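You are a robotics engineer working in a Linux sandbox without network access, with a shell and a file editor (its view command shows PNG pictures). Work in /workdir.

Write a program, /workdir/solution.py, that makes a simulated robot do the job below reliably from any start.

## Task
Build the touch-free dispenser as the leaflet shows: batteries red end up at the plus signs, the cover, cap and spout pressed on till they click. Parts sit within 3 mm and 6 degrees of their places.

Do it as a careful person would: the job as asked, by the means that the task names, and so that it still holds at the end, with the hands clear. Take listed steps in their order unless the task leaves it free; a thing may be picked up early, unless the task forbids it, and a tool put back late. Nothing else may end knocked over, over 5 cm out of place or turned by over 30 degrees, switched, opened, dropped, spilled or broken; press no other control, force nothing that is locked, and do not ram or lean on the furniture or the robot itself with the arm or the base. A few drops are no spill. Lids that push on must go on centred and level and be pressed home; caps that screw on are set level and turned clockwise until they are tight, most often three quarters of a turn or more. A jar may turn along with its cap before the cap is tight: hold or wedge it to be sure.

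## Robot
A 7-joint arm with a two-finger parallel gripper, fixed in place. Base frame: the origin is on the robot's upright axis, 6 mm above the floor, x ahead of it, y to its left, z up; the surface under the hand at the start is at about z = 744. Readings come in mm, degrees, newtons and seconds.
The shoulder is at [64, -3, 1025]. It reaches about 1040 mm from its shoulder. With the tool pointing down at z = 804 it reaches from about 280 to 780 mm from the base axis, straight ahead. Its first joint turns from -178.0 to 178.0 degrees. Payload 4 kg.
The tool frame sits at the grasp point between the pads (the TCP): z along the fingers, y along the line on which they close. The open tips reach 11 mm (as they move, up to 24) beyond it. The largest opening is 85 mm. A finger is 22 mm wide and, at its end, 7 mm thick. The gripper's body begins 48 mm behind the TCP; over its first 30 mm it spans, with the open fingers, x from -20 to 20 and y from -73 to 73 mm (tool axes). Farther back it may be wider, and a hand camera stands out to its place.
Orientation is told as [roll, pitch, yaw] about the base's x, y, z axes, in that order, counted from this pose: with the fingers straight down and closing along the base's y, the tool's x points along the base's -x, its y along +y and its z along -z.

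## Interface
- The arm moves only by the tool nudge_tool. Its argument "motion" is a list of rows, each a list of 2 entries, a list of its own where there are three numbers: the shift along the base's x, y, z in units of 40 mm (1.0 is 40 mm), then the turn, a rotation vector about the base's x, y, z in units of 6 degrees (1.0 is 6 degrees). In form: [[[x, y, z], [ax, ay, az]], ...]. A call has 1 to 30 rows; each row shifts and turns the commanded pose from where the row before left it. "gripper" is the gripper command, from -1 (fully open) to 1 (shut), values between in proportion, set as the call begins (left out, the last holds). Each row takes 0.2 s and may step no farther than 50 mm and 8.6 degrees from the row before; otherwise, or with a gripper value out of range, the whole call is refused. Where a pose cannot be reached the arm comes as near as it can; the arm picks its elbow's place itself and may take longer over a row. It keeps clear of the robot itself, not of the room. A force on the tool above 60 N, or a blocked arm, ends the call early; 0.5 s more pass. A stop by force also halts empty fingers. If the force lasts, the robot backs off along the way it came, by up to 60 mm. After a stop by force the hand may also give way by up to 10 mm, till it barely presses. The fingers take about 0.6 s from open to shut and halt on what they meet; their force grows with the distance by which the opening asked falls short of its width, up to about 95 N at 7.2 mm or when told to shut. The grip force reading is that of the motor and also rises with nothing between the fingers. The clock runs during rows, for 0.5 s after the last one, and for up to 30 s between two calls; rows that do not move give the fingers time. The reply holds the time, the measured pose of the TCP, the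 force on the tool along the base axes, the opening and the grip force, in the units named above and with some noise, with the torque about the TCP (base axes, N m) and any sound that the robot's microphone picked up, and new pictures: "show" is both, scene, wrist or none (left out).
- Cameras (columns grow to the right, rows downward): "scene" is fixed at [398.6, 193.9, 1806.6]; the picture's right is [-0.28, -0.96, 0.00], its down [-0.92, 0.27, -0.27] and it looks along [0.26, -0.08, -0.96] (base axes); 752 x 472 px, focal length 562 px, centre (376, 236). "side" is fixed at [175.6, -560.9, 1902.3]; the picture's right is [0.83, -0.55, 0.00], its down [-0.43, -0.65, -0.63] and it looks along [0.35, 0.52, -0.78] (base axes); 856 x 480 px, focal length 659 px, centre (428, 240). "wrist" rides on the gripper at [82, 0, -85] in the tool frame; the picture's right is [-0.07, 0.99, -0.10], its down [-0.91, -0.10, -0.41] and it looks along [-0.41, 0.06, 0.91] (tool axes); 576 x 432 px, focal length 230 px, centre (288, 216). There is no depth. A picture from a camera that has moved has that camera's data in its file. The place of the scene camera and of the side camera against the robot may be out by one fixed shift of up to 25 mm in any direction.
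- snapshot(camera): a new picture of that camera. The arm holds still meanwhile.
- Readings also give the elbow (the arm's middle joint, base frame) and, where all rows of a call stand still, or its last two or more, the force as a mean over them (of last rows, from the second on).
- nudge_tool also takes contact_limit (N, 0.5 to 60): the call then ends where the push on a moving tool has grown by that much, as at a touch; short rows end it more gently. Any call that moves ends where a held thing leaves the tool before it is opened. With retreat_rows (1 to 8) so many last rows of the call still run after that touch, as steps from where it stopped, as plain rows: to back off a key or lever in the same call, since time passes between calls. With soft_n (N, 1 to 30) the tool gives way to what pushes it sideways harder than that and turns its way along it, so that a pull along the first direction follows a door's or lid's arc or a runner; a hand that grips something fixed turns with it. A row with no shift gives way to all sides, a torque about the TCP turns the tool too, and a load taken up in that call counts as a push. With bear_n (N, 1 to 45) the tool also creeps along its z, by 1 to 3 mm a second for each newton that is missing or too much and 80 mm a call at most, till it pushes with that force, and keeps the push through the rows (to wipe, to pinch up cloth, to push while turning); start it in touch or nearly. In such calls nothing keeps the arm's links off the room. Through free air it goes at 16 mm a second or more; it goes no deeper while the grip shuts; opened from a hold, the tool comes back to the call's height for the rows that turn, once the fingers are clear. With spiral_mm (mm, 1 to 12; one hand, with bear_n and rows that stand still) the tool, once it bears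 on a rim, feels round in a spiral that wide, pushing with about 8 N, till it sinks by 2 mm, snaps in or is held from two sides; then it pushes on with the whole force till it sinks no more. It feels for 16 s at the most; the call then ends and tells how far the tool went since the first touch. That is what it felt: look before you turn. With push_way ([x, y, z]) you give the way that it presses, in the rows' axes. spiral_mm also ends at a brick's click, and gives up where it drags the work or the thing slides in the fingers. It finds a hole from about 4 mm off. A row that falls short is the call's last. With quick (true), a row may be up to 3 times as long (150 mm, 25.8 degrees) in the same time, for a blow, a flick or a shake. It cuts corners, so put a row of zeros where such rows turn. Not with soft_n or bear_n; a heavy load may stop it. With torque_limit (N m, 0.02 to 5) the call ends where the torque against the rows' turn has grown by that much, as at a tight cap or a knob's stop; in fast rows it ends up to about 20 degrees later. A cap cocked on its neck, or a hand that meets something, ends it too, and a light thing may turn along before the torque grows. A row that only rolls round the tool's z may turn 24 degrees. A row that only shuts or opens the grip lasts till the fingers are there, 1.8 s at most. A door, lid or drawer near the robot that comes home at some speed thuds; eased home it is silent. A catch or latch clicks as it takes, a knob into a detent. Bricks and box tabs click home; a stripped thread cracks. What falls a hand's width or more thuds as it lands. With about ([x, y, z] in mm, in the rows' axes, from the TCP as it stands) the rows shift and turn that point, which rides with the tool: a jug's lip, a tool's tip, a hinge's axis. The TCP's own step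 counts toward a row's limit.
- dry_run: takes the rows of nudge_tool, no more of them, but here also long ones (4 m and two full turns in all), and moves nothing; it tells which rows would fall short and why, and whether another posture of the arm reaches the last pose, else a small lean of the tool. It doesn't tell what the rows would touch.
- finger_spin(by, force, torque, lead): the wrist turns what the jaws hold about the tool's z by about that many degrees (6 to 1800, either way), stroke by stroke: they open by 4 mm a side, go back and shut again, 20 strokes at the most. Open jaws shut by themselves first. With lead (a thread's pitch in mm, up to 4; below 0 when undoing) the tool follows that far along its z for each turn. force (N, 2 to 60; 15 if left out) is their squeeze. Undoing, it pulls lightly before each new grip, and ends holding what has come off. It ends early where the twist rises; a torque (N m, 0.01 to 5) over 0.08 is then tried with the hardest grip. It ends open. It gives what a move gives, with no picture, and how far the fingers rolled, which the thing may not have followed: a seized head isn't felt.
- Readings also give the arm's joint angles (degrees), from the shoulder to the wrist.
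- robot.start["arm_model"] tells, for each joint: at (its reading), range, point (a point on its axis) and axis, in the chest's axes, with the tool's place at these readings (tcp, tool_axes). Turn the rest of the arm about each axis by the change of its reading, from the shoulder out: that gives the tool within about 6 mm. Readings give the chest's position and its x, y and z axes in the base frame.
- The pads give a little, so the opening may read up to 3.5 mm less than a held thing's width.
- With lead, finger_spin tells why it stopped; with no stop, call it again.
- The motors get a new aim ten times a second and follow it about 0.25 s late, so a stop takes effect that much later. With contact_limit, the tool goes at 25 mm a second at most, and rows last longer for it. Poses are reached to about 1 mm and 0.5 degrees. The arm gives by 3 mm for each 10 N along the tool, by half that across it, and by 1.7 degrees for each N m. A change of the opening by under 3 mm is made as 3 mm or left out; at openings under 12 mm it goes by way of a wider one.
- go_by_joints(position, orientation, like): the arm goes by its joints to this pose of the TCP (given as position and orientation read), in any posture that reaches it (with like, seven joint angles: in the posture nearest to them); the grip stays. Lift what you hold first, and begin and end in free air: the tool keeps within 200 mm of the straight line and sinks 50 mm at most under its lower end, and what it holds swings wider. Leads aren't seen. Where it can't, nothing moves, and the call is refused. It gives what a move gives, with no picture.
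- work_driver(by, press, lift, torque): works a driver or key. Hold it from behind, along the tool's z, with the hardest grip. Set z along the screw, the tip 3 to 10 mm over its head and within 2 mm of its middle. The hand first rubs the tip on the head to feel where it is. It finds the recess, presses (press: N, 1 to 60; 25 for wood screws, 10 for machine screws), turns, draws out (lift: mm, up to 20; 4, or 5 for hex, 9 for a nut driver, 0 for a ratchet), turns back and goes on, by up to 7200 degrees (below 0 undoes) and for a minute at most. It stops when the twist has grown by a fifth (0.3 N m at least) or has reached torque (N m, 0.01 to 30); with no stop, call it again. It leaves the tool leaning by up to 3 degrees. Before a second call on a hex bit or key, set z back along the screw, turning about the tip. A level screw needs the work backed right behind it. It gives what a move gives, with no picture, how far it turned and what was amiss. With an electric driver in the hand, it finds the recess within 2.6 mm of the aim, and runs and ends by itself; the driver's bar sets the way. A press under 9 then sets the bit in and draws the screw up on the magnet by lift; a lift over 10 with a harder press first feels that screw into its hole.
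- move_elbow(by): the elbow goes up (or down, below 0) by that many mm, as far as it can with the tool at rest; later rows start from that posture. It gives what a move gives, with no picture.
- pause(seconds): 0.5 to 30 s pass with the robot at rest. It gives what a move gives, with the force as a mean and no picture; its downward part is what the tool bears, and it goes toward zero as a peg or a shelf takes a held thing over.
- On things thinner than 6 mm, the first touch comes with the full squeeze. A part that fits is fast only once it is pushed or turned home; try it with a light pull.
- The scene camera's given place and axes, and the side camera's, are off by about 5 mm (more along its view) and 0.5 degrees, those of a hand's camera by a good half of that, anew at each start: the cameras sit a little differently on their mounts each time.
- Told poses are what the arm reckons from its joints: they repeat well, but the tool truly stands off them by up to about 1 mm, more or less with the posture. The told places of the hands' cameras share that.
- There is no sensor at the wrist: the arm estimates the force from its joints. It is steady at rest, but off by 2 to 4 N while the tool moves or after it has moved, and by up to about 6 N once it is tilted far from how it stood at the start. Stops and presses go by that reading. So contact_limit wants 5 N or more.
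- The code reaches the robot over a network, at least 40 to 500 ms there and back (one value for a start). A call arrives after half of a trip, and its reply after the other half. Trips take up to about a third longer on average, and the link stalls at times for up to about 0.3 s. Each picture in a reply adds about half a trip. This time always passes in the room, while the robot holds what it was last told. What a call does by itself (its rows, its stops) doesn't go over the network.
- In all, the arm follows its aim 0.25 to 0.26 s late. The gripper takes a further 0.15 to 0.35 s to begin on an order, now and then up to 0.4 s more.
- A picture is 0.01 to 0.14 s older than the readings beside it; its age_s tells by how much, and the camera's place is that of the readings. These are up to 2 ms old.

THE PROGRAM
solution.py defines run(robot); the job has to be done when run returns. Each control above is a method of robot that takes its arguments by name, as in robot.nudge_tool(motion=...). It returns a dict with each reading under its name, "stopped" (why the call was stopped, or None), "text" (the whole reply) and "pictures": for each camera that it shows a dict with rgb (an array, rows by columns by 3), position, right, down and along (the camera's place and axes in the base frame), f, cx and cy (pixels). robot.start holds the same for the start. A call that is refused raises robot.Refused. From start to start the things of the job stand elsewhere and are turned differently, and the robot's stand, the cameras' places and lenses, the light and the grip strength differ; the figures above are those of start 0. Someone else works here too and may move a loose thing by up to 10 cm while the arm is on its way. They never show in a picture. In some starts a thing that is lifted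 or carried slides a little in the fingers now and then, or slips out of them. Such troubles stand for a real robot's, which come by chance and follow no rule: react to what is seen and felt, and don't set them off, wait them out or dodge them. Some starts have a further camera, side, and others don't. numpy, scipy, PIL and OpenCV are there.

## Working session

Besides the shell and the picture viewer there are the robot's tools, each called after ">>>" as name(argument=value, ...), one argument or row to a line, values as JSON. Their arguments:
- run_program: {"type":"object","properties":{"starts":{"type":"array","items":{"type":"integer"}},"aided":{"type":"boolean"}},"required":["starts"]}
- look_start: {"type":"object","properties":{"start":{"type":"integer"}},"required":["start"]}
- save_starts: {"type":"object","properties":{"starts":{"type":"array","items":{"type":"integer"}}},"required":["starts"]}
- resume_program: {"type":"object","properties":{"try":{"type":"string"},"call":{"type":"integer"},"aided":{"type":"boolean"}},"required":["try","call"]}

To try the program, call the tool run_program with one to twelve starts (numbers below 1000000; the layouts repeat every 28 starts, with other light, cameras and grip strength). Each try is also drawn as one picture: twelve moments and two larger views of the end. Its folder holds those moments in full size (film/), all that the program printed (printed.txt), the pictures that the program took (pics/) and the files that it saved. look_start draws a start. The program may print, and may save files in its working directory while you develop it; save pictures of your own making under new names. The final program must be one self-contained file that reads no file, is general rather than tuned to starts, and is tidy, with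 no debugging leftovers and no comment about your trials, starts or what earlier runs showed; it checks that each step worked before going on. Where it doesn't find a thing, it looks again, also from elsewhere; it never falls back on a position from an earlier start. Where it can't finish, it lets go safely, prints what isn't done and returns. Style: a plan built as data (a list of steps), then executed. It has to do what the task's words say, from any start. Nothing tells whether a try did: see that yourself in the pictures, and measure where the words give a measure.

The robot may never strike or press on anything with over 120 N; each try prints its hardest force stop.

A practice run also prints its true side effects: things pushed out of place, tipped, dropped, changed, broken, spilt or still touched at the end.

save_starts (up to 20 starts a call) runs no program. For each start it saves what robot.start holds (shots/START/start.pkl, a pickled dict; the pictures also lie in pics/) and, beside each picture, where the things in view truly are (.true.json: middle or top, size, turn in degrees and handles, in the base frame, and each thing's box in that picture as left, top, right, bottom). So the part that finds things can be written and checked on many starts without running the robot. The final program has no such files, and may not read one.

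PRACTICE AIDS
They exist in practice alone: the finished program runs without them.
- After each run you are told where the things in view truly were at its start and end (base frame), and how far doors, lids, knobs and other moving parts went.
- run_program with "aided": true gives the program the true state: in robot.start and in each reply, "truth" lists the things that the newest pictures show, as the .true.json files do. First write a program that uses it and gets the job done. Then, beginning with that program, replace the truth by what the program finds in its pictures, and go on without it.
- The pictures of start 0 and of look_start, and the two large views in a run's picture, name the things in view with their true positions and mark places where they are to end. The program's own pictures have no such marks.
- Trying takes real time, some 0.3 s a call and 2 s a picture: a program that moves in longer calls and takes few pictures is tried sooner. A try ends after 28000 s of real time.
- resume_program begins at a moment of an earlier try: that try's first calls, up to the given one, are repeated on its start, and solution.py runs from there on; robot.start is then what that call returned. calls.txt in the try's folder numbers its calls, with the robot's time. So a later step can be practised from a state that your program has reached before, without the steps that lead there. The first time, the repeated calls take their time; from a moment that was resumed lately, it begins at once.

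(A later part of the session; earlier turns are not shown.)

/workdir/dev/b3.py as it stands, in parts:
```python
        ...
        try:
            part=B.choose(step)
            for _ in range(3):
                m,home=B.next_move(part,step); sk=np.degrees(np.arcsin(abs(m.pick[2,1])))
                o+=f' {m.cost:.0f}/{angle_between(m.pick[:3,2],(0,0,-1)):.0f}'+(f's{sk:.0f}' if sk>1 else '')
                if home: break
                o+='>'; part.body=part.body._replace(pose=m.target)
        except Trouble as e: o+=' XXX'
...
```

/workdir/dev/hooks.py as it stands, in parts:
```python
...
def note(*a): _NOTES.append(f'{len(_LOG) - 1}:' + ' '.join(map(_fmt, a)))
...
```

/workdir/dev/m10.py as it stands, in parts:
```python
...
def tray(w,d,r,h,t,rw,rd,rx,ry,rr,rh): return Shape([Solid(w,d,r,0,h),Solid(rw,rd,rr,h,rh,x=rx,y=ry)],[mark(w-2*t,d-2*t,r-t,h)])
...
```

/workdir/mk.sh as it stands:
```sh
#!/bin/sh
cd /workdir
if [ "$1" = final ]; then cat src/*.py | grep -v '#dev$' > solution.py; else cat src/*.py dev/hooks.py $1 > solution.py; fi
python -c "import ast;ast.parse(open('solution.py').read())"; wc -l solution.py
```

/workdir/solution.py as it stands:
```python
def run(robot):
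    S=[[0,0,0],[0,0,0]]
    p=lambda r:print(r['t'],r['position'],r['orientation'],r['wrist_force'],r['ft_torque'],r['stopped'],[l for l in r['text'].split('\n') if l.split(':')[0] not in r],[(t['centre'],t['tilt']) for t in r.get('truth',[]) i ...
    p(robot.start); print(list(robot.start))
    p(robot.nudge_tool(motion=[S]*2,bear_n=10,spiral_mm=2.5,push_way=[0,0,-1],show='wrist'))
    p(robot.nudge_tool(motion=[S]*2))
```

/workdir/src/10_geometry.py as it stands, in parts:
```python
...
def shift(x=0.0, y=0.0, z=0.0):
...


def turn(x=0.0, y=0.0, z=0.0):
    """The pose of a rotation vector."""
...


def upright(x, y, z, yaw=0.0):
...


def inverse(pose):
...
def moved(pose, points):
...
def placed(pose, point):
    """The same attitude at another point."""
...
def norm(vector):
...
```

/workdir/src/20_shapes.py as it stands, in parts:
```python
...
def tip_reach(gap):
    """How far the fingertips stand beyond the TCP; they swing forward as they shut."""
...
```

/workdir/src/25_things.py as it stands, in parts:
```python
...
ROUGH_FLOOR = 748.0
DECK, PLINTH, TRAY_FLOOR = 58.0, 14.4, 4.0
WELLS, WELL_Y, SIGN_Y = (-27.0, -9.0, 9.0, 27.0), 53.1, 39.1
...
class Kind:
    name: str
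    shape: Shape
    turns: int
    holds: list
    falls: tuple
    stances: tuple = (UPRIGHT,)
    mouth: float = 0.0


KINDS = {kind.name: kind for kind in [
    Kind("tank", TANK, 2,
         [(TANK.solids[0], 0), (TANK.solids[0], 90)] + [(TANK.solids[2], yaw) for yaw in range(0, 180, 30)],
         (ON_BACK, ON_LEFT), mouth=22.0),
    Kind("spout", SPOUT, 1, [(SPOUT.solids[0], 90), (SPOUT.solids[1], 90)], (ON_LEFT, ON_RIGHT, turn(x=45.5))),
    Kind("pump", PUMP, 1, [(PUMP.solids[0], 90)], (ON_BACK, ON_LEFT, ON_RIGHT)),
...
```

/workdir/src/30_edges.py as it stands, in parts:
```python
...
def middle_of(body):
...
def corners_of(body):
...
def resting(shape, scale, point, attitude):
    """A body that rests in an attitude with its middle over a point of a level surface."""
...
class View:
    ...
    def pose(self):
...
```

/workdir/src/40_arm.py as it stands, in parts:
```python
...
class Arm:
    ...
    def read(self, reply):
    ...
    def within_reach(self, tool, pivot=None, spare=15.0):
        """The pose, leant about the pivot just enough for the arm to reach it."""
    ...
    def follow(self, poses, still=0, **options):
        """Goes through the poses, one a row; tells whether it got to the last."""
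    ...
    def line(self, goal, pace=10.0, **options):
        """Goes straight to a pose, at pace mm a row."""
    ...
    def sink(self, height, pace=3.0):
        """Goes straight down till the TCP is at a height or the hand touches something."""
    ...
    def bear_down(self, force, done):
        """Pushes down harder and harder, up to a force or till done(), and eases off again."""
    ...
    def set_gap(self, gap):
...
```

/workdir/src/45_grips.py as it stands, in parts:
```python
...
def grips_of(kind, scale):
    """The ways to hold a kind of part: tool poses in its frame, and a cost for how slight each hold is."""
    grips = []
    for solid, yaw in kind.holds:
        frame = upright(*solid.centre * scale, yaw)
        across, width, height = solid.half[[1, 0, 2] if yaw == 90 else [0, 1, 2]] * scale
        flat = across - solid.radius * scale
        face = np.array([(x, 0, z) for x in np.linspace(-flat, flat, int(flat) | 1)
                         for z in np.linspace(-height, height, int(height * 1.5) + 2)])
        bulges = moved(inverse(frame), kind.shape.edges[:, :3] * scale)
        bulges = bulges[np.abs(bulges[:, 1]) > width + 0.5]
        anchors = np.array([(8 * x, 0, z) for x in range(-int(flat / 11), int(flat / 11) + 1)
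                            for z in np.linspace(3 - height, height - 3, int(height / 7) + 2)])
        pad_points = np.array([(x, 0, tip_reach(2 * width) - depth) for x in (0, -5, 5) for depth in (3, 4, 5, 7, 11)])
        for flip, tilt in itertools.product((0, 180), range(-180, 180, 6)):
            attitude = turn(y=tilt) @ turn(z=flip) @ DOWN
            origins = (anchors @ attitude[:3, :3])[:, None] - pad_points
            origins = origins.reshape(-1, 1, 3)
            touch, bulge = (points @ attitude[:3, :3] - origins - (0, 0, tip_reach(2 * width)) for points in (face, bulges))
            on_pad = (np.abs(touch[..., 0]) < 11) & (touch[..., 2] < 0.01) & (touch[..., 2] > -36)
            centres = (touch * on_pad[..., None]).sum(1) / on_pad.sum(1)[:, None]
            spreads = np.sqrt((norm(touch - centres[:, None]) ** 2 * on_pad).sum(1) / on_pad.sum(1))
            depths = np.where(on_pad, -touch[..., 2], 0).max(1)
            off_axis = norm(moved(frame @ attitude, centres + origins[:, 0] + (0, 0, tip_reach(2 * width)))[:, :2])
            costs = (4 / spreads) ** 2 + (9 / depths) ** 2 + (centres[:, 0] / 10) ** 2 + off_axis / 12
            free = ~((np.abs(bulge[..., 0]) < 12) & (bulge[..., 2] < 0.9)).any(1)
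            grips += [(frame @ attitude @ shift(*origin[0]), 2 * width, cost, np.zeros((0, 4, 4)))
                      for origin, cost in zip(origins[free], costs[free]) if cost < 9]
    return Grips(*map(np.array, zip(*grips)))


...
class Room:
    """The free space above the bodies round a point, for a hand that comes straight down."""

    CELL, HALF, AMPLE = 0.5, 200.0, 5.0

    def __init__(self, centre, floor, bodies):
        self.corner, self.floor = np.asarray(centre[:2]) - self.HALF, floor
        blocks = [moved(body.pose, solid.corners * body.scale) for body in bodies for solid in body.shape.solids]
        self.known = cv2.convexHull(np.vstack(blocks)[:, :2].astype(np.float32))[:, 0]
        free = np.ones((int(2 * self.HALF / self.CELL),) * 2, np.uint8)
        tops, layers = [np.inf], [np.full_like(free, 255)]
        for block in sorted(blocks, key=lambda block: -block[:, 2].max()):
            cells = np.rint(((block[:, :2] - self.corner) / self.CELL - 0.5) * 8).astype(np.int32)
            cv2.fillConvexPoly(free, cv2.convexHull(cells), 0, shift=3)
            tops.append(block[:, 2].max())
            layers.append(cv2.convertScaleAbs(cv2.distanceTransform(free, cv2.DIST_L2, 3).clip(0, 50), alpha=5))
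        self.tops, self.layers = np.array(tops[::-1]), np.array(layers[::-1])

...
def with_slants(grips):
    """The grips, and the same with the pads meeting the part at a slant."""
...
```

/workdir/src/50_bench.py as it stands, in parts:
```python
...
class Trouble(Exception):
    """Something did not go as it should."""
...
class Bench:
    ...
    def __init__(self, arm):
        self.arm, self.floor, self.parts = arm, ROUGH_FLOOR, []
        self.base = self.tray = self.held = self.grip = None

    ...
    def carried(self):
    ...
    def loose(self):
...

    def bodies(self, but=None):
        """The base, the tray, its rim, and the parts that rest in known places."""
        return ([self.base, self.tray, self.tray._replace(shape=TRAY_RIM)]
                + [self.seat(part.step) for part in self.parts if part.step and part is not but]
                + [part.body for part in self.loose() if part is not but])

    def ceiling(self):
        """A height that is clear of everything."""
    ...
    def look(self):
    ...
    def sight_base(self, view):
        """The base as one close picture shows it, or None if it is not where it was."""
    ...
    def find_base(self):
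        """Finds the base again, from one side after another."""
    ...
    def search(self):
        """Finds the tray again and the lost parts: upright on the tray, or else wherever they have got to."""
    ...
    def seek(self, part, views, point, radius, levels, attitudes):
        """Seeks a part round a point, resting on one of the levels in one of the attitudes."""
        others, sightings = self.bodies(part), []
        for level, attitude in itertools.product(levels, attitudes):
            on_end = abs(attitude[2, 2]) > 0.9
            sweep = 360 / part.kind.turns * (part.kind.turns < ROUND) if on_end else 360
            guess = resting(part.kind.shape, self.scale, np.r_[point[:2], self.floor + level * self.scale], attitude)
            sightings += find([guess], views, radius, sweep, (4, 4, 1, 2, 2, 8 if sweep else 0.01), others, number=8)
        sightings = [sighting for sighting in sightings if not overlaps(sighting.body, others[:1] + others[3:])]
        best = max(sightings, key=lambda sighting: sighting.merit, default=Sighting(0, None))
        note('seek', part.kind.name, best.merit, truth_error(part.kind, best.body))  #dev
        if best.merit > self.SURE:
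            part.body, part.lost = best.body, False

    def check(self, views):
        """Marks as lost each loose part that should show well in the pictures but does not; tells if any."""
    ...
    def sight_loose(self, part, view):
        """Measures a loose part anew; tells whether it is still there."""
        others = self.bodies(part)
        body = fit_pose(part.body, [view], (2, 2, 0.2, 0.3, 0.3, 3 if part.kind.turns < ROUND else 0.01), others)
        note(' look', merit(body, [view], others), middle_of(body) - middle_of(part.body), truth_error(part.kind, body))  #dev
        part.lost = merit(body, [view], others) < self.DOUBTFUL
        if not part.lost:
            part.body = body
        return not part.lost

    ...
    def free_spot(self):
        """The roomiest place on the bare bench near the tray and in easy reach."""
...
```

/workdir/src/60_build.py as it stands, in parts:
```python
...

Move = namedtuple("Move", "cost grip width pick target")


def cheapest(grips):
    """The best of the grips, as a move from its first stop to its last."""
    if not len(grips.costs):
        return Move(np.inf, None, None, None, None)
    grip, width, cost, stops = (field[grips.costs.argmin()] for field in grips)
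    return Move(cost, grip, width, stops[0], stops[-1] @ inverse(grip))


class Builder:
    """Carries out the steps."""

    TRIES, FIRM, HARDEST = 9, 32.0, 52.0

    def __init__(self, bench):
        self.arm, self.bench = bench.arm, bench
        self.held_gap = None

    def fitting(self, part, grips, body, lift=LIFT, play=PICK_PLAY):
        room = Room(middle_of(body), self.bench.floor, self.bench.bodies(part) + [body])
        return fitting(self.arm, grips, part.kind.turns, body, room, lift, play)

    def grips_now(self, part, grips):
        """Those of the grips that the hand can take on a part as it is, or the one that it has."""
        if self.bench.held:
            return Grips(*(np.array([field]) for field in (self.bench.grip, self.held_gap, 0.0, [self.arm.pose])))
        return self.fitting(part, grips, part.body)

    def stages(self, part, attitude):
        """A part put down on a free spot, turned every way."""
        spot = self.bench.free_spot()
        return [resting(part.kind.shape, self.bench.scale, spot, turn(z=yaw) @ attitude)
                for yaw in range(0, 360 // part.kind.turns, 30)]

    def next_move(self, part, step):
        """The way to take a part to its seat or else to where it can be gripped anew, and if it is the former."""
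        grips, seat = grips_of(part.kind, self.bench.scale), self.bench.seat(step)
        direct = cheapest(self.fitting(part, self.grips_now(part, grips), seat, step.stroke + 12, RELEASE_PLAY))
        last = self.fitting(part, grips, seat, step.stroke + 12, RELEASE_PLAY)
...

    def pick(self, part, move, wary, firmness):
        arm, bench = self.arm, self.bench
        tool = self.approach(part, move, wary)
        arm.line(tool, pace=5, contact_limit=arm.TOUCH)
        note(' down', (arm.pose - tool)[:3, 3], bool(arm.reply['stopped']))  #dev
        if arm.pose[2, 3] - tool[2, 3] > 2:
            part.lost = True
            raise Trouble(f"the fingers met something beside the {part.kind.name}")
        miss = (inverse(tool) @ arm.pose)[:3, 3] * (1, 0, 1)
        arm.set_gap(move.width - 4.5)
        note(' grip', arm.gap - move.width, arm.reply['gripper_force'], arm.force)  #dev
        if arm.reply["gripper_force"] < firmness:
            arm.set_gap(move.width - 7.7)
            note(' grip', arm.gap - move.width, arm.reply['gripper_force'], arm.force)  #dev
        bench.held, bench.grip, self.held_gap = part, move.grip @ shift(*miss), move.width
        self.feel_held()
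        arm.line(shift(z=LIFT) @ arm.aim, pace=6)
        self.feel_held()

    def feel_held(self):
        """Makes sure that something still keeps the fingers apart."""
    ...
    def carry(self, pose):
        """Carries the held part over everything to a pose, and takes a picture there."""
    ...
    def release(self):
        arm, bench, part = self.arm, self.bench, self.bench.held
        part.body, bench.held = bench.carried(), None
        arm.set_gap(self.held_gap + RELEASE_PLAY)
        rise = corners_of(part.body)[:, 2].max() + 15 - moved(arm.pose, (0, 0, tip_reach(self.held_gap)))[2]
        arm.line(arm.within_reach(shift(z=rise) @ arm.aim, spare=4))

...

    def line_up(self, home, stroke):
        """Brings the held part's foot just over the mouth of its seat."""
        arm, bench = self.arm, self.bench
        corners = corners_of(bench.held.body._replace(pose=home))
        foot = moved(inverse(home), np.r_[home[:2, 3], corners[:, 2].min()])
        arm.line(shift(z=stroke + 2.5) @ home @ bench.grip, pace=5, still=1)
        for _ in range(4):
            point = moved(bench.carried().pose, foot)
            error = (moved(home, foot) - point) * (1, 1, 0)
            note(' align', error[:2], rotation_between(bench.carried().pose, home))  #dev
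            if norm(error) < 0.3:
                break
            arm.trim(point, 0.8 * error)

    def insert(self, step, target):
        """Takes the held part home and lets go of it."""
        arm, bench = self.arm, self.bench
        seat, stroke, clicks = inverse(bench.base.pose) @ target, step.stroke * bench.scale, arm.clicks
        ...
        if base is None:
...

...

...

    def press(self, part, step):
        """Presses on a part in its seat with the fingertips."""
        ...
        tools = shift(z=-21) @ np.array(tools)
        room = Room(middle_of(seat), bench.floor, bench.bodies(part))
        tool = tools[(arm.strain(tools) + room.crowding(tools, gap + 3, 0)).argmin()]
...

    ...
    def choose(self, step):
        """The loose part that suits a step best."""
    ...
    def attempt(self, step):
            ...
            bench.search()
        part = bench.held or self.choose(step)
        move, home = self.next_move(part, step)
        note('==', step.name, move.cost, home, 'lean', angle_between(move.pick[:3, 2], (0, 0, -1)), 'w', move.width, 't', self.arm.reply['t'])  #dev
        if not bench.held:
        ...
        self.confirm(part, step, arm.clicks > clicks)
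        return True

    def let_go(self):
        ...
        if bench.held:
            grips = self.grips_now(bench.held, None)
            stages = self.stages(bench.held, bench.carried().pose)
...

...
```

```bash
cd /workdir && cat > dev/ed.py <<'E'
import glob
def sub(p,a,b,c=1):
    p=glob.glob(f'/workdir/src/{p}*')[0] if '/' not in p else p
    s=open(p).read(); assert a in s,(p,a); open(p,'w').write(s.replace(a,b,c))
def between(p,a,b,new):
    p=glob.glob(f'/workdir/src/{p}*')[0] if '/' not in p else p
    s=open(p).read(); i=s.index(a); j=len(s) if b is None else s.index(b,i); open(p,'w').write(s[:i]+new+s[j:])
E
PYTHONPATH=dev python - <<'E'
from ed import *
between('45','        bulges = moved(','        anchors =','''        surface = moved(inverse(frame), kind.shape.edges[:, :3] * scale)
        surface = np.unique(np.c_[surface[:, 0].round(), np.abs(surface[:, 1]) > width + 0.5, surface[:, 2].round()], axis=0)
        deepest = np.where(surface[:, 1] > 0, 0.9, -40)
''')
between('45','            touch, bulge =','            on_pad','''            touch, whole = (points @ attitude[:3, :3] - origins - (0, 0, tip_reach(2 * width)) for points in (face, surface))
''')
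sub('45','free = ~((np.abs(bulge[..., 0]) < 12) & (bulge[..., 2] < 0.9)).any(1)','free = ~((np.abs(whole[..., 0]) < np.where(whole[..., 2] < -40, 30, 12)) & (whole[..., 2] < deepest)).any(1)')
sub('25','[(SPOUT.solids[0], 90), (SPOUT.solids[1], 90)], (ON_LEFT','[(SPOUT.solids[0], 90), (SPOUT.solids[0], 0), (SPOUT.solids[1], 90)],\n         (ON_LEFT')
sub('25','''    mouth: float = 0.0
''','''    mouth: float = 0.0

    def sweep(self, attitude):
        """Through how many degrees of yaw it looks different, in an attitude."""
        if abs(attitude[2, 2]) < 0.9:
            return 360
        return 0 if self.turns == ROUND else 360 // self.turns
''')
sub('25','DECK, PLINTH, TRAY_FLOOR = 58.0, 14.4, 4.0','DECK, PLINTH, TRAY_FLOOR, PEG = 58.0, 14.4, 4.0, 13.0')
sub('50','''            on_end = abs(attitude[2, 2]) > 0.9
            sweep = 360 / part.kind.turns * (part.kind.turns < ROUND) if on_end else 360
''','''            sweep = part.kind.sweep(attitude)
''')
sub('50','3 if part.kind.turns < ROUND else 0.01','3 if part.kind.sweep(part.body.pose) else 0.01')
sub('50','self.base = self.tray = self.held = self.grip = None','self.base = self.tray = self.peg = self.held = self.grip = None')
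sub('50','''            part.body, part.lost = best.body, False
''','''            self.record(part, best.body)

    def record(self, part, body):
        """Notes where a part rests. An upright spout also tells where on the tray its peg is."""
        part.body, part.lost = body, False
        if body.shape is SPOUT and body.pose[2, 2] > 0.98 and body.pose[2, 3] < self.floor + 10:
            self.peg = moved(inverse(self.tray.pose), moved(body.pose, (0, 0, PEG / 2)) - (0, 0, PEG / 2))
''')
sub('50','''        if not part.lost:
            part.body = body
''','''        if not part.lost:
            self.record(part, body)
''')
between('60','Move = namedtuple','    def pick(','''Move = namedtuple("Move", "cost grip width pick target")


def cheapest(grips):
    """The best of the grips, as a move from its first stop to its last."""
    if not len(grips.costs):
        return Move(np.inf, None, None, None, None)
    grip, width, cost, stops = (field[grips.costs.argmin()] for field in grips)
    return Move(cost, grip, width, stops[0], stops[-1] @ inverse(grip))


def backed_off(tool, body, width, distance):
    """A hand drawn back along its fingers till their tips are so far short of a body."""
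    return tool @ shift(z=moved(inverse(tool), corners_of(body))[:, 2].min() - tip_reach(width) - distance)


class Builder:
    """Carries out the steps."""

    FIRM, HARDEST = 32.0, 52.0

    def __init__(self, bench):
        self.arm, self.bench = bench.arm, bench
        self.held_gap = None

    def fitting(self, part, grips, body, lift=LIFT, play=PICK_PLAY, without=None):
        room = Room(middle_of(body), self.bench.floor, self.bench.bodies(part, without), body)
        return fitting(self.arm, grips, part.kind.turns, body, room, lift, play)

    def grips_now(self, part, slanted=False, without=None):
        """The grips that the hand can take on a part as it is, or the one that it has."""
        if self.bench.held:
            return Grips(*(np.array([field]) for field in (self.bench.grip, self.held_gap, 0.0, [self.arm.pose])))
        grips = grips_of(part.kind, self.bench.scale)
        slanted = slanted and part.kind.turns == 2
        return self.fitting(part, with_slants(grips) if slanted else grips, part.body, without=without)

    def stages(self, part, attitude):
        """A part put down on a free spot, or an upright spout on its peg, turned every way."""
        bench, yaws = self.bench, range(0, max(part.kind.sweep(attitude), 1), 30)
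        if part.kind.shape is SPOUT and attitude[2, 2] > 0.9 and bench.peg is not None:
            return [Body(SPOUT, upright(*moved(bench.tray.pose, bench.peg), yaw), bench.scale) for yaw in yaws]
        spot = bench.free_spot()
        return [resting(part.kind.shape, bench.scale, spot, turn(z=yaw) @ attitude) for yaw in yaws]

    def next_move(self, part, step):
        """Which part to move next and how, and whether that takes it home.

        If no good grip serves both where a part is and at its seat, it is put down to be gripped anew.
        If it is hemmed in, a neighbour is put aside first.
        """
        seat, lift = self.bench.seat(step), step.stroke + 12
        direct = cheapest(self.fitting(part, self.grips_now(part), seat, lift, RELEASE_PLAY))
        last = self.fitting(part, grips_of(part.kind, self.bench.scale), seat, lift, RELEASE_PLAY)
        if direct.cost < cheapest(last).cost + 5:
            return part, direct, True
        first = self.grips_now(part, slanted=True)
        options = [(direct.cost, part, direct)]
        for stage in self.stages(part, seat.pose) if len(first.costs) else []:
            move = cheapest(self.fitting(part, first, stage))
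            options.append((move.cost + cheapest(self.fitting(part, last, stage)).cost, part, move))
        neighbours = [other for other in self.bench.loose() if other is not part and other.kind.shape is not SPOUT]
        if cheapest(first).cost > 8 and neighbours:
            freed = [cheapest(self.grips_now(part, True, other)).cost + cheapest(self.grips_now(other)).cost
                     for other in neighbours]
            other = neighbours[int(np.argmin(freed))]
            move = self.way_aside(other, other.body.pose)
            options.append((min(freed) + move.cost + cheapest(last).cost + 2, other, move))
        cost, mover, move = min(options, key=lambda option: option[0])
        if not np.isfinite(cost):
            raise Trouble(f"the {part.kind.name} cannot be gripped")
        return mover, move, move is direct

    def way_aside(self, part, attitude):
        stages = self.stages(part, attitude)
        grips = self.grips_now(part)
        return min((cheapest(self.fitting(part, grips, stage)) for stage in stages), key=lambda move: move.cost)

    def approach(self, part, move, wary):
        """Comes down to a part in two stages, looking each time; gives the pose for gripping it."""
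        arm, bench = self.arm, self.bench
        grip = inverse(part.body.pose) @ move.pick
        near = backed_off(move.pick, part.body, move.width, 18)
        arm.set_gap(FULLY_OPEN)
        bench.go(arm.within_reach(shift(z=max(bench.ceiling() + 22 - near[2, 3], 0)) @ near, spare=5))
        view = bench.look()
        if not bench.sight_loose(part, view) or wary and bench.check([view]):
            raise Trouble("something is not where it was")
        arm.set_gap(move.width + PICK_PLAY)
        arm.line(arm.within_reach(backed_off(part.body.pose @ grip, part.body, move.width, 18), spare=5), pace=15)
        if not bench.sight_loose(part, bench.look()):
            raise Trouble(f"the {part.kind.name} is not where it was")
        return part.body.pose @ grip

''')
between('60','        rise = corners_of(part.body)[:, 2].max() + 15','    def line_up','''        arm.line(arm.within_reach(backed_off(arm.aim, part.body, self.held_gap, 15), spare=4))

    def put_down(self, target):
        arm, bench = self.arm, self.bench
        self.carry(shift(z=25) @ target)
        if bench.held.kind.shape is SPOUT and target[2, 2] > 0.9 and bench.peg is not None:
            self.enter(placed(target, moved(bench.tray.pose, bench.peg)), PEG * bench.scale)
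        else:
            arm.line(shift(z=14) @ target @ bench.grip)
            arm.sink((target @ bench.grip)[2, 3] - 2)
        self.release()

    def proud(self, home):
        """How far the held part is above a pose."""
        return (self.arm.pose - home @ self.bench.grip)[2, 3]

''')
between('60','    def insert(','    def press','''    def enter(self, home, stroke):
        """Lowers the held part gently into or onto its seat, feeling for the mouth if it meets the rim."""
        arm = self.arm
        self.line_up(home, stroke)
        arm.sink(arm.pose[2, 3] - self.proud(home) - 3.5)
        note(' in', self.proud(home), 'of', stroke, bool(arm.reply['stopped']), arm.force, arm.clicks)  #dev
        self.feel_held()
        if self.proud(home) > max(stroke - 5, 3.5):
            arm.follow([], still=2, bear_n=10, spiral_mm=3, push_way=[0, 0, -1])
            note(' SPIRAL', self.proud(home), arm.reply['stopped'], arm.force, (arm.pose - home @ self.bench.grip)[:2, 3])  #dev
        if self.proud(home) > stroke - 2.5:
            arm.line(shift(z=10) @ arm.aim, pace=5)
            raise Trouble(f"the {self.bench.held.kind.name} does not go in")

    def insert(self, step, target):
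        """Takes the held part home and lets go of it."""
        arm, bench = self.arm, self.bench
        seat, stroke, clicks = inverse(bench.base.pose) @ target, step.stroke * bench.scale, arm.clicks
        base = bench.sight_base(self.carry(shift(z=stroke + 12) @ target))
        if base is None:
            bench.find_base()
            raise Trouble("the base is not where it was")
        home = base.pose @ seat
        self.enter(home, stroke)
        if step.clicks and arm.clicks == clicks:
            arm.bear_down(self.HARDEST, lambda: arm.clicks > clicks or self.proud(home) < -2.5)
        elif self.proud(home) > 1.5 and not step.clicks:
            arm.bear_down(self.FIRM, lambda: self.proud(home) < 0.5)
        self.release()

''')
sub('60','room = Room(middle_of(seat), bench.floor, bench.bodies(part))','room = Room(middle_of(seat), bench.floor, bench.bodies(part), seat)')
sub('60','''        part = bench.held or self.choose(step)
        move, home = self.next_move(part, step)
        note('==', step.name,''','''        part, move, home = self.next_move(bench.held or self.choose(step), step)
        note('==', step.name, part.kind.name,''')
sub('60','Room(middle_of(body), self.bench.floor, self.bench.bodies(part, without), body)','Room(body, self.bench.floor, self.bench.bodies(part, without))')
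sub('60','Room(middle_of(seat), bench.floor, bench.bodies(part), seat)','Room(seat, bench.floor, bench.bodies(part))')
between('45','    """The free space above','        free = np.ones','''    """The free space above the other bodies round a body, for a hand that comes from above."""

    CELL, HALF, AMPLE = 0.5, 200.0, 5.0

    def __init__(self, body, floor, others):
        self.corner, self.floor = middle_of(body)[:2] - self.HALF, floor
        blocks = [moved(other.pose, solid.corners * other.scale) for other in others for solid in other.shape.solids]
        self.known = cv2.convexHull(np.vstack(blocks + [corners_of(body)])[:, :2].astype(np.float32))[:, 0]
''')
sub('50','def bodies(self, but=None):','def bodies(self, *but):')
sub('50','if part.step and part is not but]','if part.step and part not in but]')
sub('50','in self.loose() if part is not but]','in self.loose() if part not in but]')
sub('dev/b3.py','''            part=B.choose(step)
            for _ in range(3):
                m,home=B.next_move(part,step);''','''            part=B.choose(step)
            for _ in range(4):
                mv,m,home=B.next_move(part,step); o+='' if mv is part else f'({mv.kind.name})';''')
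sub('dev/b3.py',"part.body=part.body._replace","mv.body=mv.body._replace")
E
export OMP_NUM_THREADS=1; (python dev/b3.py 0 5 8 > v/o1.txt 2>&1 &  python dev/b3.py 11 23 21 > v/o2.txt 2>&1; wait); cat v/o1.txt v/o2.txt; ./mk.sh
```

```text
0: 4/0 4/0 4/0 4/0 cov 3/0 pum 0/0 gri 3/6 tan 2/18 str 5/0 cap 1/0 spo 1/6 28s
5: 6/0 4/0 6/0 4/0 cov XXX pum 0/0 gri 1/6> 3/0 tan 1/12 str 5/0 cap 1/0 spo 1/6 35s
8: 4/0 4/0 4/0 4/0 cov(tank) 2/12> 4/6 pum 0/0 gri 7/24 tan 0/0 str 5/0 cap 1/0 spo 4/24 42s
11: 5/0 4/0 5/0 4/0 cov XXX pum 1/0 gri 5/4s4> 3/6 tan 1/12 str 7/0 cap 1/0 spo 1/6 29s
23: 4/0 4/0 4/0 4/0 cov 1/0 pum 1/0 gri 5/18> 3/6 tan 4/24 str 5/0 cap 0/0 spo 2/18> 1/0 34s
21: 6/6 6/12 8/18 7/12 cov 5/18 pum 0/0 gri 5/12 tan 4/24 str 7/0 cap 1/6 spo 2/18 26s
1539 solution.py
```

```bash
cd /workdir && PYTHONPATH=dev python - <<'E'
from ed import *
sub('60','play=PICK_PLAY, without=None','play=PICK_PLAY, without=()')
sub('60','self.bench.bodies(part, without)','self.bench.bodies(part, *without)')
sub('60','slanted=False, without=None','slanted=False, without=()')
between('60','        neighbours = [other for','        cost, mover, move','''        other = self.in_the_way(part) if cheapest(first).cost > 8 else None
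        if other:
            move = self.way_aside(other, other.body.pose)
            options.append((move.cost + cheapest(last).cost + 6, other, move))
''')
sub('60','''    def way_aside(''','''    def in_the_way(self, part):
        """The loose neighbour that hinders gripping a part most and can itself be gripped, if any."""
        neighbours = {other for other in self.bench.loose() if other is not part and other.kind.shape is not SPOUT
                      and norm(middle_of(other.body) - middle_of(part.body)) < 160}
        alone, worst, most = cheapest(self.grips_now(part, without=neighbours)).cost, None, 0.5
        for other in neighbours if np.isfinite(alone) else ():
            hindrance = cheapest(self.grips_now(part, without=neighbours - {other})).cost - alone
            hindrance = min(hindrance, 20) - cheapest(self.grips_now(other)).cost / 10
            if hindrance > most:
                worst, most = other, hindrance
        return worst

    def way_aside(''')
between('60','            grips = self.grips_now(bench.held, None)','        return True','''            move = self.way_aside(bench.held, bench.carried().pose)
            self.put_down(move.target)
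''')
E
export OMP_NUM_THREADS=1; (python dev/b3.py 5 > v/o1.txt 2>&1 &  python dev/b3.py 11 > v/o2.txt 2>&1; wait); cat v/o1.txt v/o2.txt; ./mk.sh
cat > dev/sm.py <<'E'
import sys,glob,re
n=int(sys.argv[1])
for d in sorted(glob.glob(f'/workdir/runs/{n:03d}_start*'),key=lambda d:int(d.split('start')[1])):
    s=d.split('start')[1]
    if sys.argv[2:] and s not in sys.argv[2:]: continue
    try: L=open(d+'/notes.txt').read().split('\n')
    except OSError: print(s,'no notes'); continue
    val=lambda k,j:[float(l.split()[j]) for l in L if re.match(r'\d+: ?'+k+' ',l)] or [9]
    print(f"--{s}: min seek {min(val('seek',2))} look {min(val('look',2))} held {min(val('held',2))} seated {min(val('seated',2))} snaps {sum('snap' in l for l in L)} calls {L[-2].split(':')[0]}", open(d+'/printed.txt').read().strip().split('\n')[-1][:80])
    cur=''
    for l in L:
        if ':==' in l: cur=l.split()[1][:4]
        if re.search('TROUBLE|SLID|SPIRAL|PRESS|LOW|Error|>>',l) and 'heard=snap' not in l: print('   ',cur,l[:150])
E
```

```text
5: 6/0 4/0 6/0 4/0 cov XXX pum 0/0 gri 1/6> 3/0 tan 1/12 str 5/0 cap 1/0 spo 1/6 30s
11: 5/0 4/0 5/0 4/0 cov XXX pum 1/0 gri 5/4s4> 3/6 tan 1/12 str 7/0 cap 1/0 spo 1/6 27s
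1547 solution.py
```

>>> run_program(
  starts=[1,2,5,8,13,15,21,23],
  aided=true,
)

```text
start 1: the program ran to its end; ended at 838 s after 360 calls; force stops 0; side effects: none; picture: runs/016_start1/film.png
truly, at the start (base frame, mm): dispenser base middle [627.0, -96.0, 782.0], turned -75.0 degrees; battery middle [629.0, 256.0, 782.0], turned -12.0 degrees; battery middle [596.0, 236.0, 782.0], turned -89.0 degrees; battery middle [613.0, 188.0, 782.0], turned 71.0 degrees; battery middle [605.0, 153.0, 782.0], turned 100.0 degrees; drip grille middle [747.0, 118.0, 765.0], turned -106.0 degrees; pump cartridge middle [664.0, 128.0, 794.0], turned -27.0 degrees; soap tank middle [797.0, 201.0, 807.0], turned -139.0 degrees; tank strainer middle [571.0, 100.0, 776.0], turned -178.0 degrees; battery cover middle [683.0, 203.0, 763.0], turned -96.0 degrees; tank cap middle [665.0, 70.0, 770.0], turned -111.0 degrees; dispenser spout middle [742.0, 59.0, 791.0], turned -103.0 degrees; bottle cap middle [588.0, -445.0, 833.0], turned -145.0 degrees; jar lid middle [585.0, -318.0, 781.0], turned -47.0 degrees; travel jar middle [585.0, -318.0, 768.0], turned -47.0 degrees; medium travel bottle middle [588.0, -445.0, 795.0], turned -145.0 degrees
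truly, at the end (base frame, mm): dispenser base middle [627.0, -96.0, 782.0], turned -75.0 degrees; battery middle [712.0, -63.0, 796.0], turned -74.0 degrees; battery middle [722.0, -99.0, 796.0], turned -163.0 degrees; battery middle [708.0, -45.0, 796.0], turned 41.0 degrees; battery middle [717.0, -81.0, 796.0], turned 84.0 degrees; drip grille middle [557.0, -115.0, 767.0], turned 105.0 degrees; pump cartridge middle [614.0, -100.0, 812.0], turned -75.0 degrees; soap tank middle [667.0, -86.0, 838.0], turned 105.0 degrees; tank strainer middle [667.0, -86.0, 879.0], turned 153.0 degrees; battery cover middle [715.0, -72.0, 819.0], turned 105.0 degrees; tank cap middle [667.0, -86.0, 889.0], turned 176.0 degrees; dispenser spout middle [587.0, -107.0, 873.0], turned -74.0 degrees; dispenser parts tray middle [695.0, 155.0, 765.0], turned -103.0 degrees; white spray button middle [698.0, 329.0, 861.0], slid to -0.0 (shut 0.0, open 5.0); spray hood middle [698.0, 329.0, 857.0], turned 14.0 degrees
truly, parts that move: white spray button slides from 0 (shut) to 5 (open) mm: -0 at the start, -0 to -0 on the way, -0 at the end; blue spray button slides from 0 (shut) to 5 (open) mm: -0 at the start, -0 to -0 on the way, -0 at the end
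battery 4: the battery has slid in the fingers
pump: the pump has slid in the fingers
grille: the grille has slid in the fingers
grille: the grille has slid in the fingers
grille: the grille has slid in the fingers
grille: the grille has slid in the fingers
grille: the arm was stopped on its way
grille: the grille is not in the fingers
tank: the tank has slid in the fingers
tank: the tank has slid in the fingers
The dispenser is built.

start 2: the program ran to its end; ended at 1467 s after 347 calls; force stops 0; side effects: none; picture: runs/016_start2/film.png
truly, at the start (base frame, mm): dispenser base middle [656.0, 0.0, 776.0], turned 45.0 degrees; battery middle [566.0, 338.0, 776.0], turned 170.0 degrees; battery middle [553.0, 300.0, 776.0], turned 145.0 degrees; battery middle [584.0, 274.0, 776.0], turned -7.0 degrees; battery middle [567.0, 241.0, 776.0], turned -117.0 degrees; drip grille middle [743.0, 290.0, 760.0], turned -161.0 degrees; pump cartridge middle [645.0, 247.0, 787.0], turned 177.0 degrees; soap tank middle [707.0, 360.0, 800.0], turned -48.0 degrees; tank strainer middle [588.0, 192.0, 771.0], turned 132.0 degrees; battery cover middle [637.0, 301.0, 758.0], turned -11.0 degrees; tank cap middle [665.0, 198.0, 764.0], turned -163.0 degrees; dispenser spout middle [749.0, 226.0, 785.0], turned -75.0 degrees; dispenser parts tray middle [667.0, 285.0, 760.0], turned -75.0 degrees
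truly, at the end (base frame, mm): dispenser base middle [655.0, 0.0, 776.0], turned 44.0 degrees; battery middle [614.0, 79.0, 790.0], turned -145.0 degrees; battery middle [589.0, 55.0, 790.0], turned -170.0 degrees; battery middle [602.0, 68.0, 790.0], turned 97.0 degrees; battery middle [576.0, 43.0, 790.0], turned -67.0 degrees; drip grille middle [743.0, 290.0, 760.0], turned -161.0 degrees; pump cartridge middle [662.0, -7.0, 830.0], turned 45.0 degrees; soap tank middle [707.0, 360.0, 800.0], turned -48.0 degrees; tank strainer middle [588.0, 192.0, 771.0], turned 132.0 degrees; battery cover middle [595.0, 61.0, 812.0], turned 44.0 degrees; tank cap middle [665.0, 198.0, 764.0], turned -163.0 degrees; dispenser spout middle [749.0, 226.0, 785.0], turned -74.0 degrees; dispenser parts tray middle [667.0, 285.0, 760.0], turned -74.0 degrees
truly, parts that move: white spray button slides from 0 (shut) to 5 (open) mm: -0 at the start, -0 to -0 on the way, -0 at the end; blue spray button slides from 0 (shut) to 5 (open) mm: -0 at the start, -0 to -0 on the way, -0 at the end
pump: the pump has slid in the fingers
pump: the pump is not in its place
pump: no pump is to be found
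pump: no pump is to be found
pump: no pump is to be found
pump: no pump is to be found
pump: no pump is to be found
pump: no pump is to be found
pump: no pump is to be found
Not done: pump, grille, tank, strainer, cap, spout

start 5: the program ran to its end; ended at 231 s after 99 calls; force stops 0; side effects: none; picture: runs/016_start5/film.png
truly, at the start (base frame, mm): dispenser base middle [670.0, 39.0, 769.0], turned -17.0 degrees; battery middle [574.0, 384.0, 769.0], turned -24.0 degrees; battery middle [571.0, 351.0, 769.0], turned 125.0 degrees; battery middle [567.0, 318.0, 769.0], turned 92.0 degrees; battery middle [564.0, 285.0, 769.0], turned -105.0 degrees; drip grille middle [717.0, 285.0, 753.0], turned -108.0 degrees; pump cartridge middle [613.0, 282.0, 780.0], turned 168.0 degrees; soap tank middle [705.0, 357.0, 793.0], turned 179.0 degrees; tank strainer middle [541.0, 250.0, 764.0], turned 146.0 degrees; battery cover middle [610.0, 350.0, 752.0], turned 84.0 degrees; tank cap middle [605.0, 218.0, 758.0], turned -147.0 degrees; dispenser spout middle [702.0, 214.0, 778.0], turned -96.0 degrees; bottle cap middle [589.0, -275.0, 822.0], turned -77.0 degrees; medium travel bottle middle [589.0, -275.0, 784.0], turned -77.0 degrees; jar lid middle [583.0, -154.0, 770.0], turned -48.0 degrees; bottle cap middle [694.0, -273.0, 822.0], turned -70.0 degrees
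truly, at the end (base frame, mm): dispenser base middle [670.0, 39.0, 769.0], turned -17.0 degrees; battery middle [687.0, 123.0, 783.0], turned 4.0 degrees; battery middle [720.0, 113.0, 783.0], turned 109.0 degrees; battery middle [703.0, 118.0, 783.0], turned 136.0 degrees; battery middle [670.0, 128.0, 783.0], turned -122.0 degrees; drip grille middle [717.0, 285.0, 753.0], turned -108.0 degrees; pump cartridge middle [613.0, 282.0, 780.0], turned 168.0 degrees; soap tank middle [705.0, 357.0, 793.0], turned 179.0 degrees; tank strainer middle [541.0, 250.0, 764.0], turned 146.0 degrees; battery cover middle [610.0, 350.0, 752.0], turned 84.0 degrees; tank cap middle [605.0, 218.0, 758.0], turned -147.0 degrees; dispenser spout middle [702.0, 214.0, 778.0], turned -96.0 degrees; jar lid middle [583.0, -154.0, 770.0], turned -48.0 degrees; travel jar middle [583.0, -154.0, 757.0], turned -48.0 degrees; dispenser parts tray middle [648.0, 298.0, 754.0], turned -96.0 degrees
truly, parts that move: white spray button slides from 0 (shut) to 5 (open) mm: -0 at the start, -0 to -0 on the way, -0 at the end; blue spray button slides from 0 (shut) to 5 (open) mm: -0 at the start, -0 to -0 on the way, -0 at the end
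battery 4: the battery has slid in the fingers
cover: the cover cannot be gripped
cover: the cover cannot be gripped
cover: the cover cannot be gripped
cover: the cover cannot be gripped
cover: the cover cannot be gripped
cover: the cover cannot be gripped
cover: the cover cannot be gripped
cover: the cover cannot be gripped
cover: the cover cannot be gripped
Not done: cover, pump, grille, tank, strainer, cap, spout

start 8: the program ran to its end; ended at 1136 s after 439 calls; force stops 0; side effects: none; picture: runs/016_start8/film.png
truly, at the start (base frame, mm): dispenser base middle [44.0, -546.0, 781.0], turned 162.0 degrees; battery middle [292.0, -534.0, 781.0], turned -15.0 degrees; battery middle [271.0, -570.0, 781.0], turned -91.0 degrees; battery middle [238.0, -585.0, 781.0], turned 154.0 degrees; battery middle [206.0, -599.0, 781.0], turned -166.0 degrees; drip grille middle [279.0, -755.0, 763.0], turned -33.0 degrees; pump cartridge middle [215.0, -646.0, 793.0], turned -90.0 degrees; soap tank middle [351.0, -696.0, 806.0], turned -44.0 degrees; tank strainer middle [146.0, -631.0, 775.0], turned -120.0 degrees; battery cover middle [288.0, -633.0, 762.0], turned 44.0 degrees; tank cap middle [167.0, -690.0, 768.0], turned 86.0 degrees; dispenser spout middle [213.0, -768.0, 790.0], turned -156.0 degrees; jar lid middle [-174.0, -568.0, 779.0], turned -96.0 degrees; travel jar middle [-174.0, -568.0, 766.0], turned -96.0 degrees; bottle cap middle [-295.0, -639.0, 831.0], turned -152.0 degrees; sponge middle [-192.0, -648.0, 766.0]
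truly, at the end (base frame, mm): dispenser base middle [44.0, -546.0, 781.0], turned 162.0 degrees; battery middle [23.0, -636.0, 796.0], turned -34.0 degrees; battery middle [26.0, -604.0, 793.0], turned -106.0 degrees; battery middle [41.0, -642.0, 796.0], turned -60.0 degrees; battery middle [6.0, -631.0, 796.0], turned -51.0 degrees; drip grille middle [67.0, -477.0, 765.0], turned 161.0 degrees; pump cartridge middle [48.0, -533.0, 812.0], turned 162.0 degrees; soap tank middle [32.0, -580.0, 850.0], turned -18.0 degrees; tank strainer middle [177.0, -370.0, 771.0], turned 94.0 degrees; battery cover middle [15.0, -634.0, 819.0], turned 162.0 degrees; tank cap middle [207.0, -726.0, 768.0], turned 86.0 degrees; dispenser spout middle [213.0, -768.0, 790.0], turned -156.0 degrees; dispenser parts tray middle [263.0, -672.0, 764.0], turned -156.0 degrees
truly, parts that move: white spray button slides from 0 (shut) to 5 (open) mm: -0 at the start, -0 to -0 on the way, -0 at the end; blue spray button slides from 0 (shut) to 5 (open) mm: -0 at the start, -0 to -0 on the way, -0 at the end
battery 4: the battery has slid in the fingers
battery 4: the battery has slid in the fingers
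battery 4: the battery has slid in the fingers
grille: something is not where it was
strainer: the strainer does not go in
strainer: the strainer does not go in
strainer: the strainer does not go in
strainer: the strainer does not go in
strainer: the strainer does not go in
strainer: the strainer does not go in
strainer: the strainer does not go in
strainer: the strainer does not go in
strainer: the strainer does not go in
Not done: strainer, cap, spout

start 13: the program ran to its end; ended at 774 s after 354 calls; force stops 0; side effects: none; picture: runs/016_start13/film.png
truly, at the start (base frame, mm): dispenser base middle [593.0, 25.0, 785.0], turned -103.0 degrees; battery middle [551.0, 355.0, 786.0], turned 20.0 degrees; battery middle [578.0, 304.0, 786.0], turned 55.0 degrees; battery middle [552.0, 295.0, 786.0], turned -176.0 degrees; battery middle [519.0, 278.0, 786.0], turned -87.0 degrees; drip grille middle [672.0, 222.0, 770.0], turned -48.0 degrees; pump cartridge middle [598.0, 228.0, 797.0], turned 65.0 degrees; soap tank middle [720.0, 285.0, 809.0], turned 128.0 degrees; tank strainer middle [505.0, 208.0, 780.0], turned -144.0 degrees; battery cover middle [624.0, 316.0, 768.0], turned -79.0 degrees; tank cap middle [573.0, 187.0, 774.0], turned -55.0 degrees; dispenser spout middle [657.0, 161.0, 794.0], turned -110.0 degrees; dispenser parts tray middle [625.0, 255.0, 770.0], turned -110.0 degrees
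truly, at the end (base frame, mm): dispenser base middle [593.0, 25.0, 785.0], turned -103.0 degrees; battery middle [678.0, 15.0, 799.0], turned -82.0 degrees; battery middle [762.0, -153.0, 764.0], turned 118.0 degrees; battery middle [681.0, 31.0, 799.0], turned -100.0 degrees; battery middle [674.0, -2.0, 799.0], turned -129.0 degrees; drip grille middle [527.0, 39.0, 771.0], turned -103.0 degrees; pump cartridge middle [582.0, 27.0, 814.0], turned -103.0 degrees; soap tank middle [630.0, 17.0, 838.0], turned 77.0 degrees; tank strainer middle [630.0, 16.0, 876.0], turned -7.0 degrees; battery cover middle [676.0, 6.0, 821.0], turned -103.0 degrees; tank cap middle [630.0, 17.0, 886.0], turned -112.0 degrees; dispenser spout middle [556.0, 33.0, 871.0], turned -103.0 degrees; dispenser parts tray middle [625.0, 256.0, 770.0], turned -110.0 degrees
truly, parts that move: white spray button slides from 0 (shut) to 5 (open) mm: -0 at the start, -0 to -0 on the way, -0 at the end; blue spray button slides from 0 (shut) to 5 (open) mm: -0 at the start, -0 to -0 on the way, -0 at the end
battery 1: the battery has slid in the fingers
battery 2: something is not where it was
battery 2: the battery has slid in the fingers
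battery 4: the battery has slid in the fingers
cover: something is not where it was
The dispenser is built.

start 15: the program ran to its end; ended at 1079 s after 413 calls; force stops 0; side effects: none; picture: runs/016_start15/film.png
truly, at the start (base frame, mm): dispenser base middle [621.0, 76.0, 788.0], turned -99.0 degrees; battery middle [545.0, 388.0, 789.0], turned 77.0 degrees; battery middle [545.0, 353.0, 789.0], turned -87.0 degrees; battery middle [545.0, 317.0, 789.0], turned -59.0 degrees; battery middle [544.0, 282.0, 789.0], turned -77.0 degrees; drip grille middle [696.0, 288.0, 771.0], turned 16.0 degrees; pump cartridge middle [584.0, 279.0, 800.0], turned -4.0 degrees; soap tank middle [713.0, 365.0, 814.0], turned -9.0 degrees; tank strainer middle [531.0, 212.0, 783.0], turned 32.0 degrees; battery cover middle [600.0, 360.0, 770.0], turned -116.0 degrees; tank cap middle [602.0, 228.0, 776.0], turned -146.0 degrees; dispenser spout middle [700.0, 219.0, 798.0], turned -91.0 degrees; bottle cap middle [593.0, -257.0, 839.0], turned -48.0 degrees; jar lid middle [587.0, -115.0, 787.0], turned 21.0 degrees; travel jar middle [587.0, -115.0, 774.0], turned 21.0 degrees; medium travel bottle middle [593.0, -257.0, 801.0], turned -48.0 degrees
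truly, at the end (base frame, mm): dispenser base middle [621.0, 76.0, 788.0], turned -99.0 degrees; battery middle [708.0, 35.0, 803.0], turned -118.0 degrees; battery middle [713.0, 72.0, 803.0], turned 172.0 degrees; battery middle [716.0, 90.0, 803.0], turned 82.0 degrees; battery middle [710.0, 53.0, 803.0], turned -146.0 degrees; drip grille middle [550.0, 88.0, 773.0], turned -99.0 degrees; pump cartridge middle [609.0, 78.0, 819.0], turned -99.0 degrees; soap tank middle [662.0, 70.0, 845.0], turned 81.0 degrees; tank strainer middle [662.0, 70.0, 886.0], turned 174.0 degrees; battery cover middle [711.0, 62.0, 826.0], turned -99.0 degrees; tank cap middle [662.0, 70.0, 896.0], turned -4.0 degrees; dispenser spout middle [581.0, 82.0, 880.0], turned -99.0 degrees; dispenser parts tray middle [633.0, 304.0, 772.0], turned -91.0 degrees
truly, parts that move: white spray button slides from 0 (shut) to 5 (open) mm: -0 at the start, -0 to -0 on the way, -0 at the end; blue spray button slides from 0 (shut) to 5 (open) mm: -0 at the start, -0 to -0 on the way, -0 at the end
battery 2: the battery has slid in the fingers
battery 2: the battery has slid in the fingers
battery 2: the battery has slid in the fingers
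battery 2: the battery has slid in the fingers
battery 2: the battery is not in its place
battery 2: the battery has slid in the fingers
battery 4: the battery has slid in the fingers
battery 4: the battery has slid in the fingers
battery 4: the battery has slid in the fingers
cover: the cover has slid in the fingers
cover: the cover has slid in the fingers
pump: the pump has slid in the fingers
The dispenser is built.

start 21: the program ran to its end; ended at 651 s after 323 calls; force stops 0; side effects: none; picture: runs/016_start21/film.png
truly, at the start (base frame, mm): dispenser base middle [698.0, 17.0, 790.0], turned -76.0 degrees; battery middle [632.0, 315.0, 790.0], turned 149.0 degrees; battery middle [608.0, 273.0, 790.0], turned -107.0 degrees; battery middle [635.0, 243.0, 790.0], turned -115.0 degrees; battery middle [636.0, 207.0, 790.0], turned -98.0 degrees; drip grille middle [770.0, 226.0, 772.0], turned 81.0 degrees; pump cartridge middle [690.0, 203.0, 802.0], turned -21.0 degrees; soap tank middle [805.0, 314.0, 816.0], turned -75.0 degrees; tank strainer middle [625.0, 149.0, 784.0], turned -2.0 degrees; battery cover middle [688.0, 290.0, 771.0], turned 50.0 degrees; tank cap middle [685.0, 138.0, 778.0], turned 149.0 degrees; dispenser spout middle [796.0, 153.0, 799.0], turned -88.0 degrees; dispenser parts tray middle [725.0, 234.0, 773.0], turned -88.0 degrees; white spray button middle [715.0, 431.0, 868.0], slid to -0.0 (shut 0.0, open 5.0); spray hood middle [715.0, 431.0, 865.0], turned -63.0 degrees
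truly, at the end (base frame, mm): dispenser base middle [698.0, 18.0, 790.0], turned -77.0 degrees; battery middle [794.0, 12.0, 805.0], turned 45.0 degrees; battery middle [785.0, 49.0, 805.0], turned 83.0 degrees; battery middle [791.0, 30.0, 805.0], turned -145.0 degrees; battery middle [782.0, 67.0, 805.0], turned 153.0 degrees; drip grille middle [627.0, 1.0, 775.0], turned 104.0 degrees; pump cartridge middle [685.0, 15.0, 821.0], turned -76.0 degrees; soap tank middle [739.0, 27.0, 847.0], turned -76.0 degrees; tank strainer middle [739.0, 27.0, 889.0], turned 57.0 degrees; battery cover middle [788.0, 39.0, 828.0], turned -77.0 degrees; tank cap middle [739.0, 27.0, 899.0], turned 27.0 degrees; dispenser spout middle [658.0, 9.0, 883.0], turned -77.0 degrees; dispenser parts tray middle [725.0, 234.0, 773.0], turned -88.0 degrees
truly, parts that move: white spray button slides from 0 (shut) to 5 (open) mm: -0 at the start, -0 to -0 on the way, -0 at the end; blue spray button slides from 0 (shut) to 5 (open) mm: -0 at the start, -0 to -0 on the way, -0 at the end; soap pump slides from 0 (shut) to 11 (open) mm: -0 at the start, -0 to -0 on the way, -0 at the end
battery 4: something is not where it was
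battery 4: the battery has slid in the fingers
pump: the pump has slid in the fingers
The dispenser is built.

start 23: the program ran to its end; ended at 1126 s after 348 calls; force stops 0; side effects: none; picture: runs/016_start23/film.png
truly, at the start (base frame, mm): dispenser base middle [690.0, -203.0, 777.0], turned 70.0 degrees; battery middle [667.0, 165.0, 777.0], turned 1.0 degrees; battery middle [664.0, 131.0, 777.0], turned -124.0 degrees; battery middle [662.0, 96.0, 777.0], turned 38.0 degrees; battery middle [659.0, 61.0, 777.0], turned 20.0 degrees; drip grille middle [813.0, 53.0, 760.0], turned -58.0 degrees; pump cartridge middle [715.0, 70.0, 789.0], turned -54.0 degrees; soap tank middle [836.0, 147.0, 802.0], turned 62.0 degrees; tank strainer middle [657.0, 20.0, 772.0], turned -39.0 degrees; battery cover middle [731.0, 149.0, 759.0], turned -166.0 degrees; tank cap middle [707.0, -11.0, 765.0], turned 159.0 degrees; dispenser spout middle [807.0, -10.0, 786.0], turned -94.0 degrees; white spray button middle [747.0, 265.0, 857.0], slid to -0.0 (shut 0.0, open 5.0); spray top middle [747.0, 265.0, 800.0], turned 10.0 degrees; slim spray bottle middle [747.0, 265.0, 793.0], turned 10.0 degrees
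truly, at the end (base frame, mm): dispenser base middle [690.0, -203.0, 777.0], turned 70.0 degrees; battery middle [615.0, -165.0, 814.0], turned -3.0 degrees; battery middle [345.0, -186.0, 755.0], turned -8.0 degrees; battery middle [658.0, -192.0, 789.0], turned -51.0 degrees; battery middle [596.0, -198.0, 792.0], turned 13.0 degrees; drip grille middle [813.0, 53.0, 760.0], turned -58.0 degrees; pump cartridge middle [715.0, 70.0, 789.0], turned -54.0 degrees; soap tank middle [836.0, 147.0, 802.0], turned 62.0 degrees; tank strainer middle [657.0, 20.0, 772.0], turned -39.0 degrees; battery cover middle [731.0, 149.0, 759.0], turned -166.0 degrees; tank cap middle [707.0, -11.0, 765.0], turned 159.0 degrees; dispenser spout middle [807.0, -10.0, 786.0], turned -94.0 degrees; dispenser parts tray middle [748.0, 77.0, 761.0], turned -94.0 degrees; white spray button middle [747.0, 265.0, 857.0], slid to -0.0 (shut 0.0, open 5.0)
truly, parts that move: white spray button slides from 0 (shut) to 5 (open) mm: -0 at the start, -0 to -0 on the way, -0 at the end; blue spray button slides from 0 (shut) to 5 (open) mm: -0 at the start, -0 to -0 on the way, -0 at the end
battery 2: the battery has slid in the fingers
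battery 2: the battery has slid in the fingers
battery 4: the battery has slid in the fingers
battery 4: the battery is not in its place
battery 4: no battery is to be found
battery 4: no battery is to be found
battery 4: no battery is to be found
battery 4: no battery is to be found
battery 4: no battery is to be found
battery 4: no battery is to be found
battery 4: no battery is to be found
Not done: battery 4, cover, pump, grille, tank, strainer, cap, spout
```

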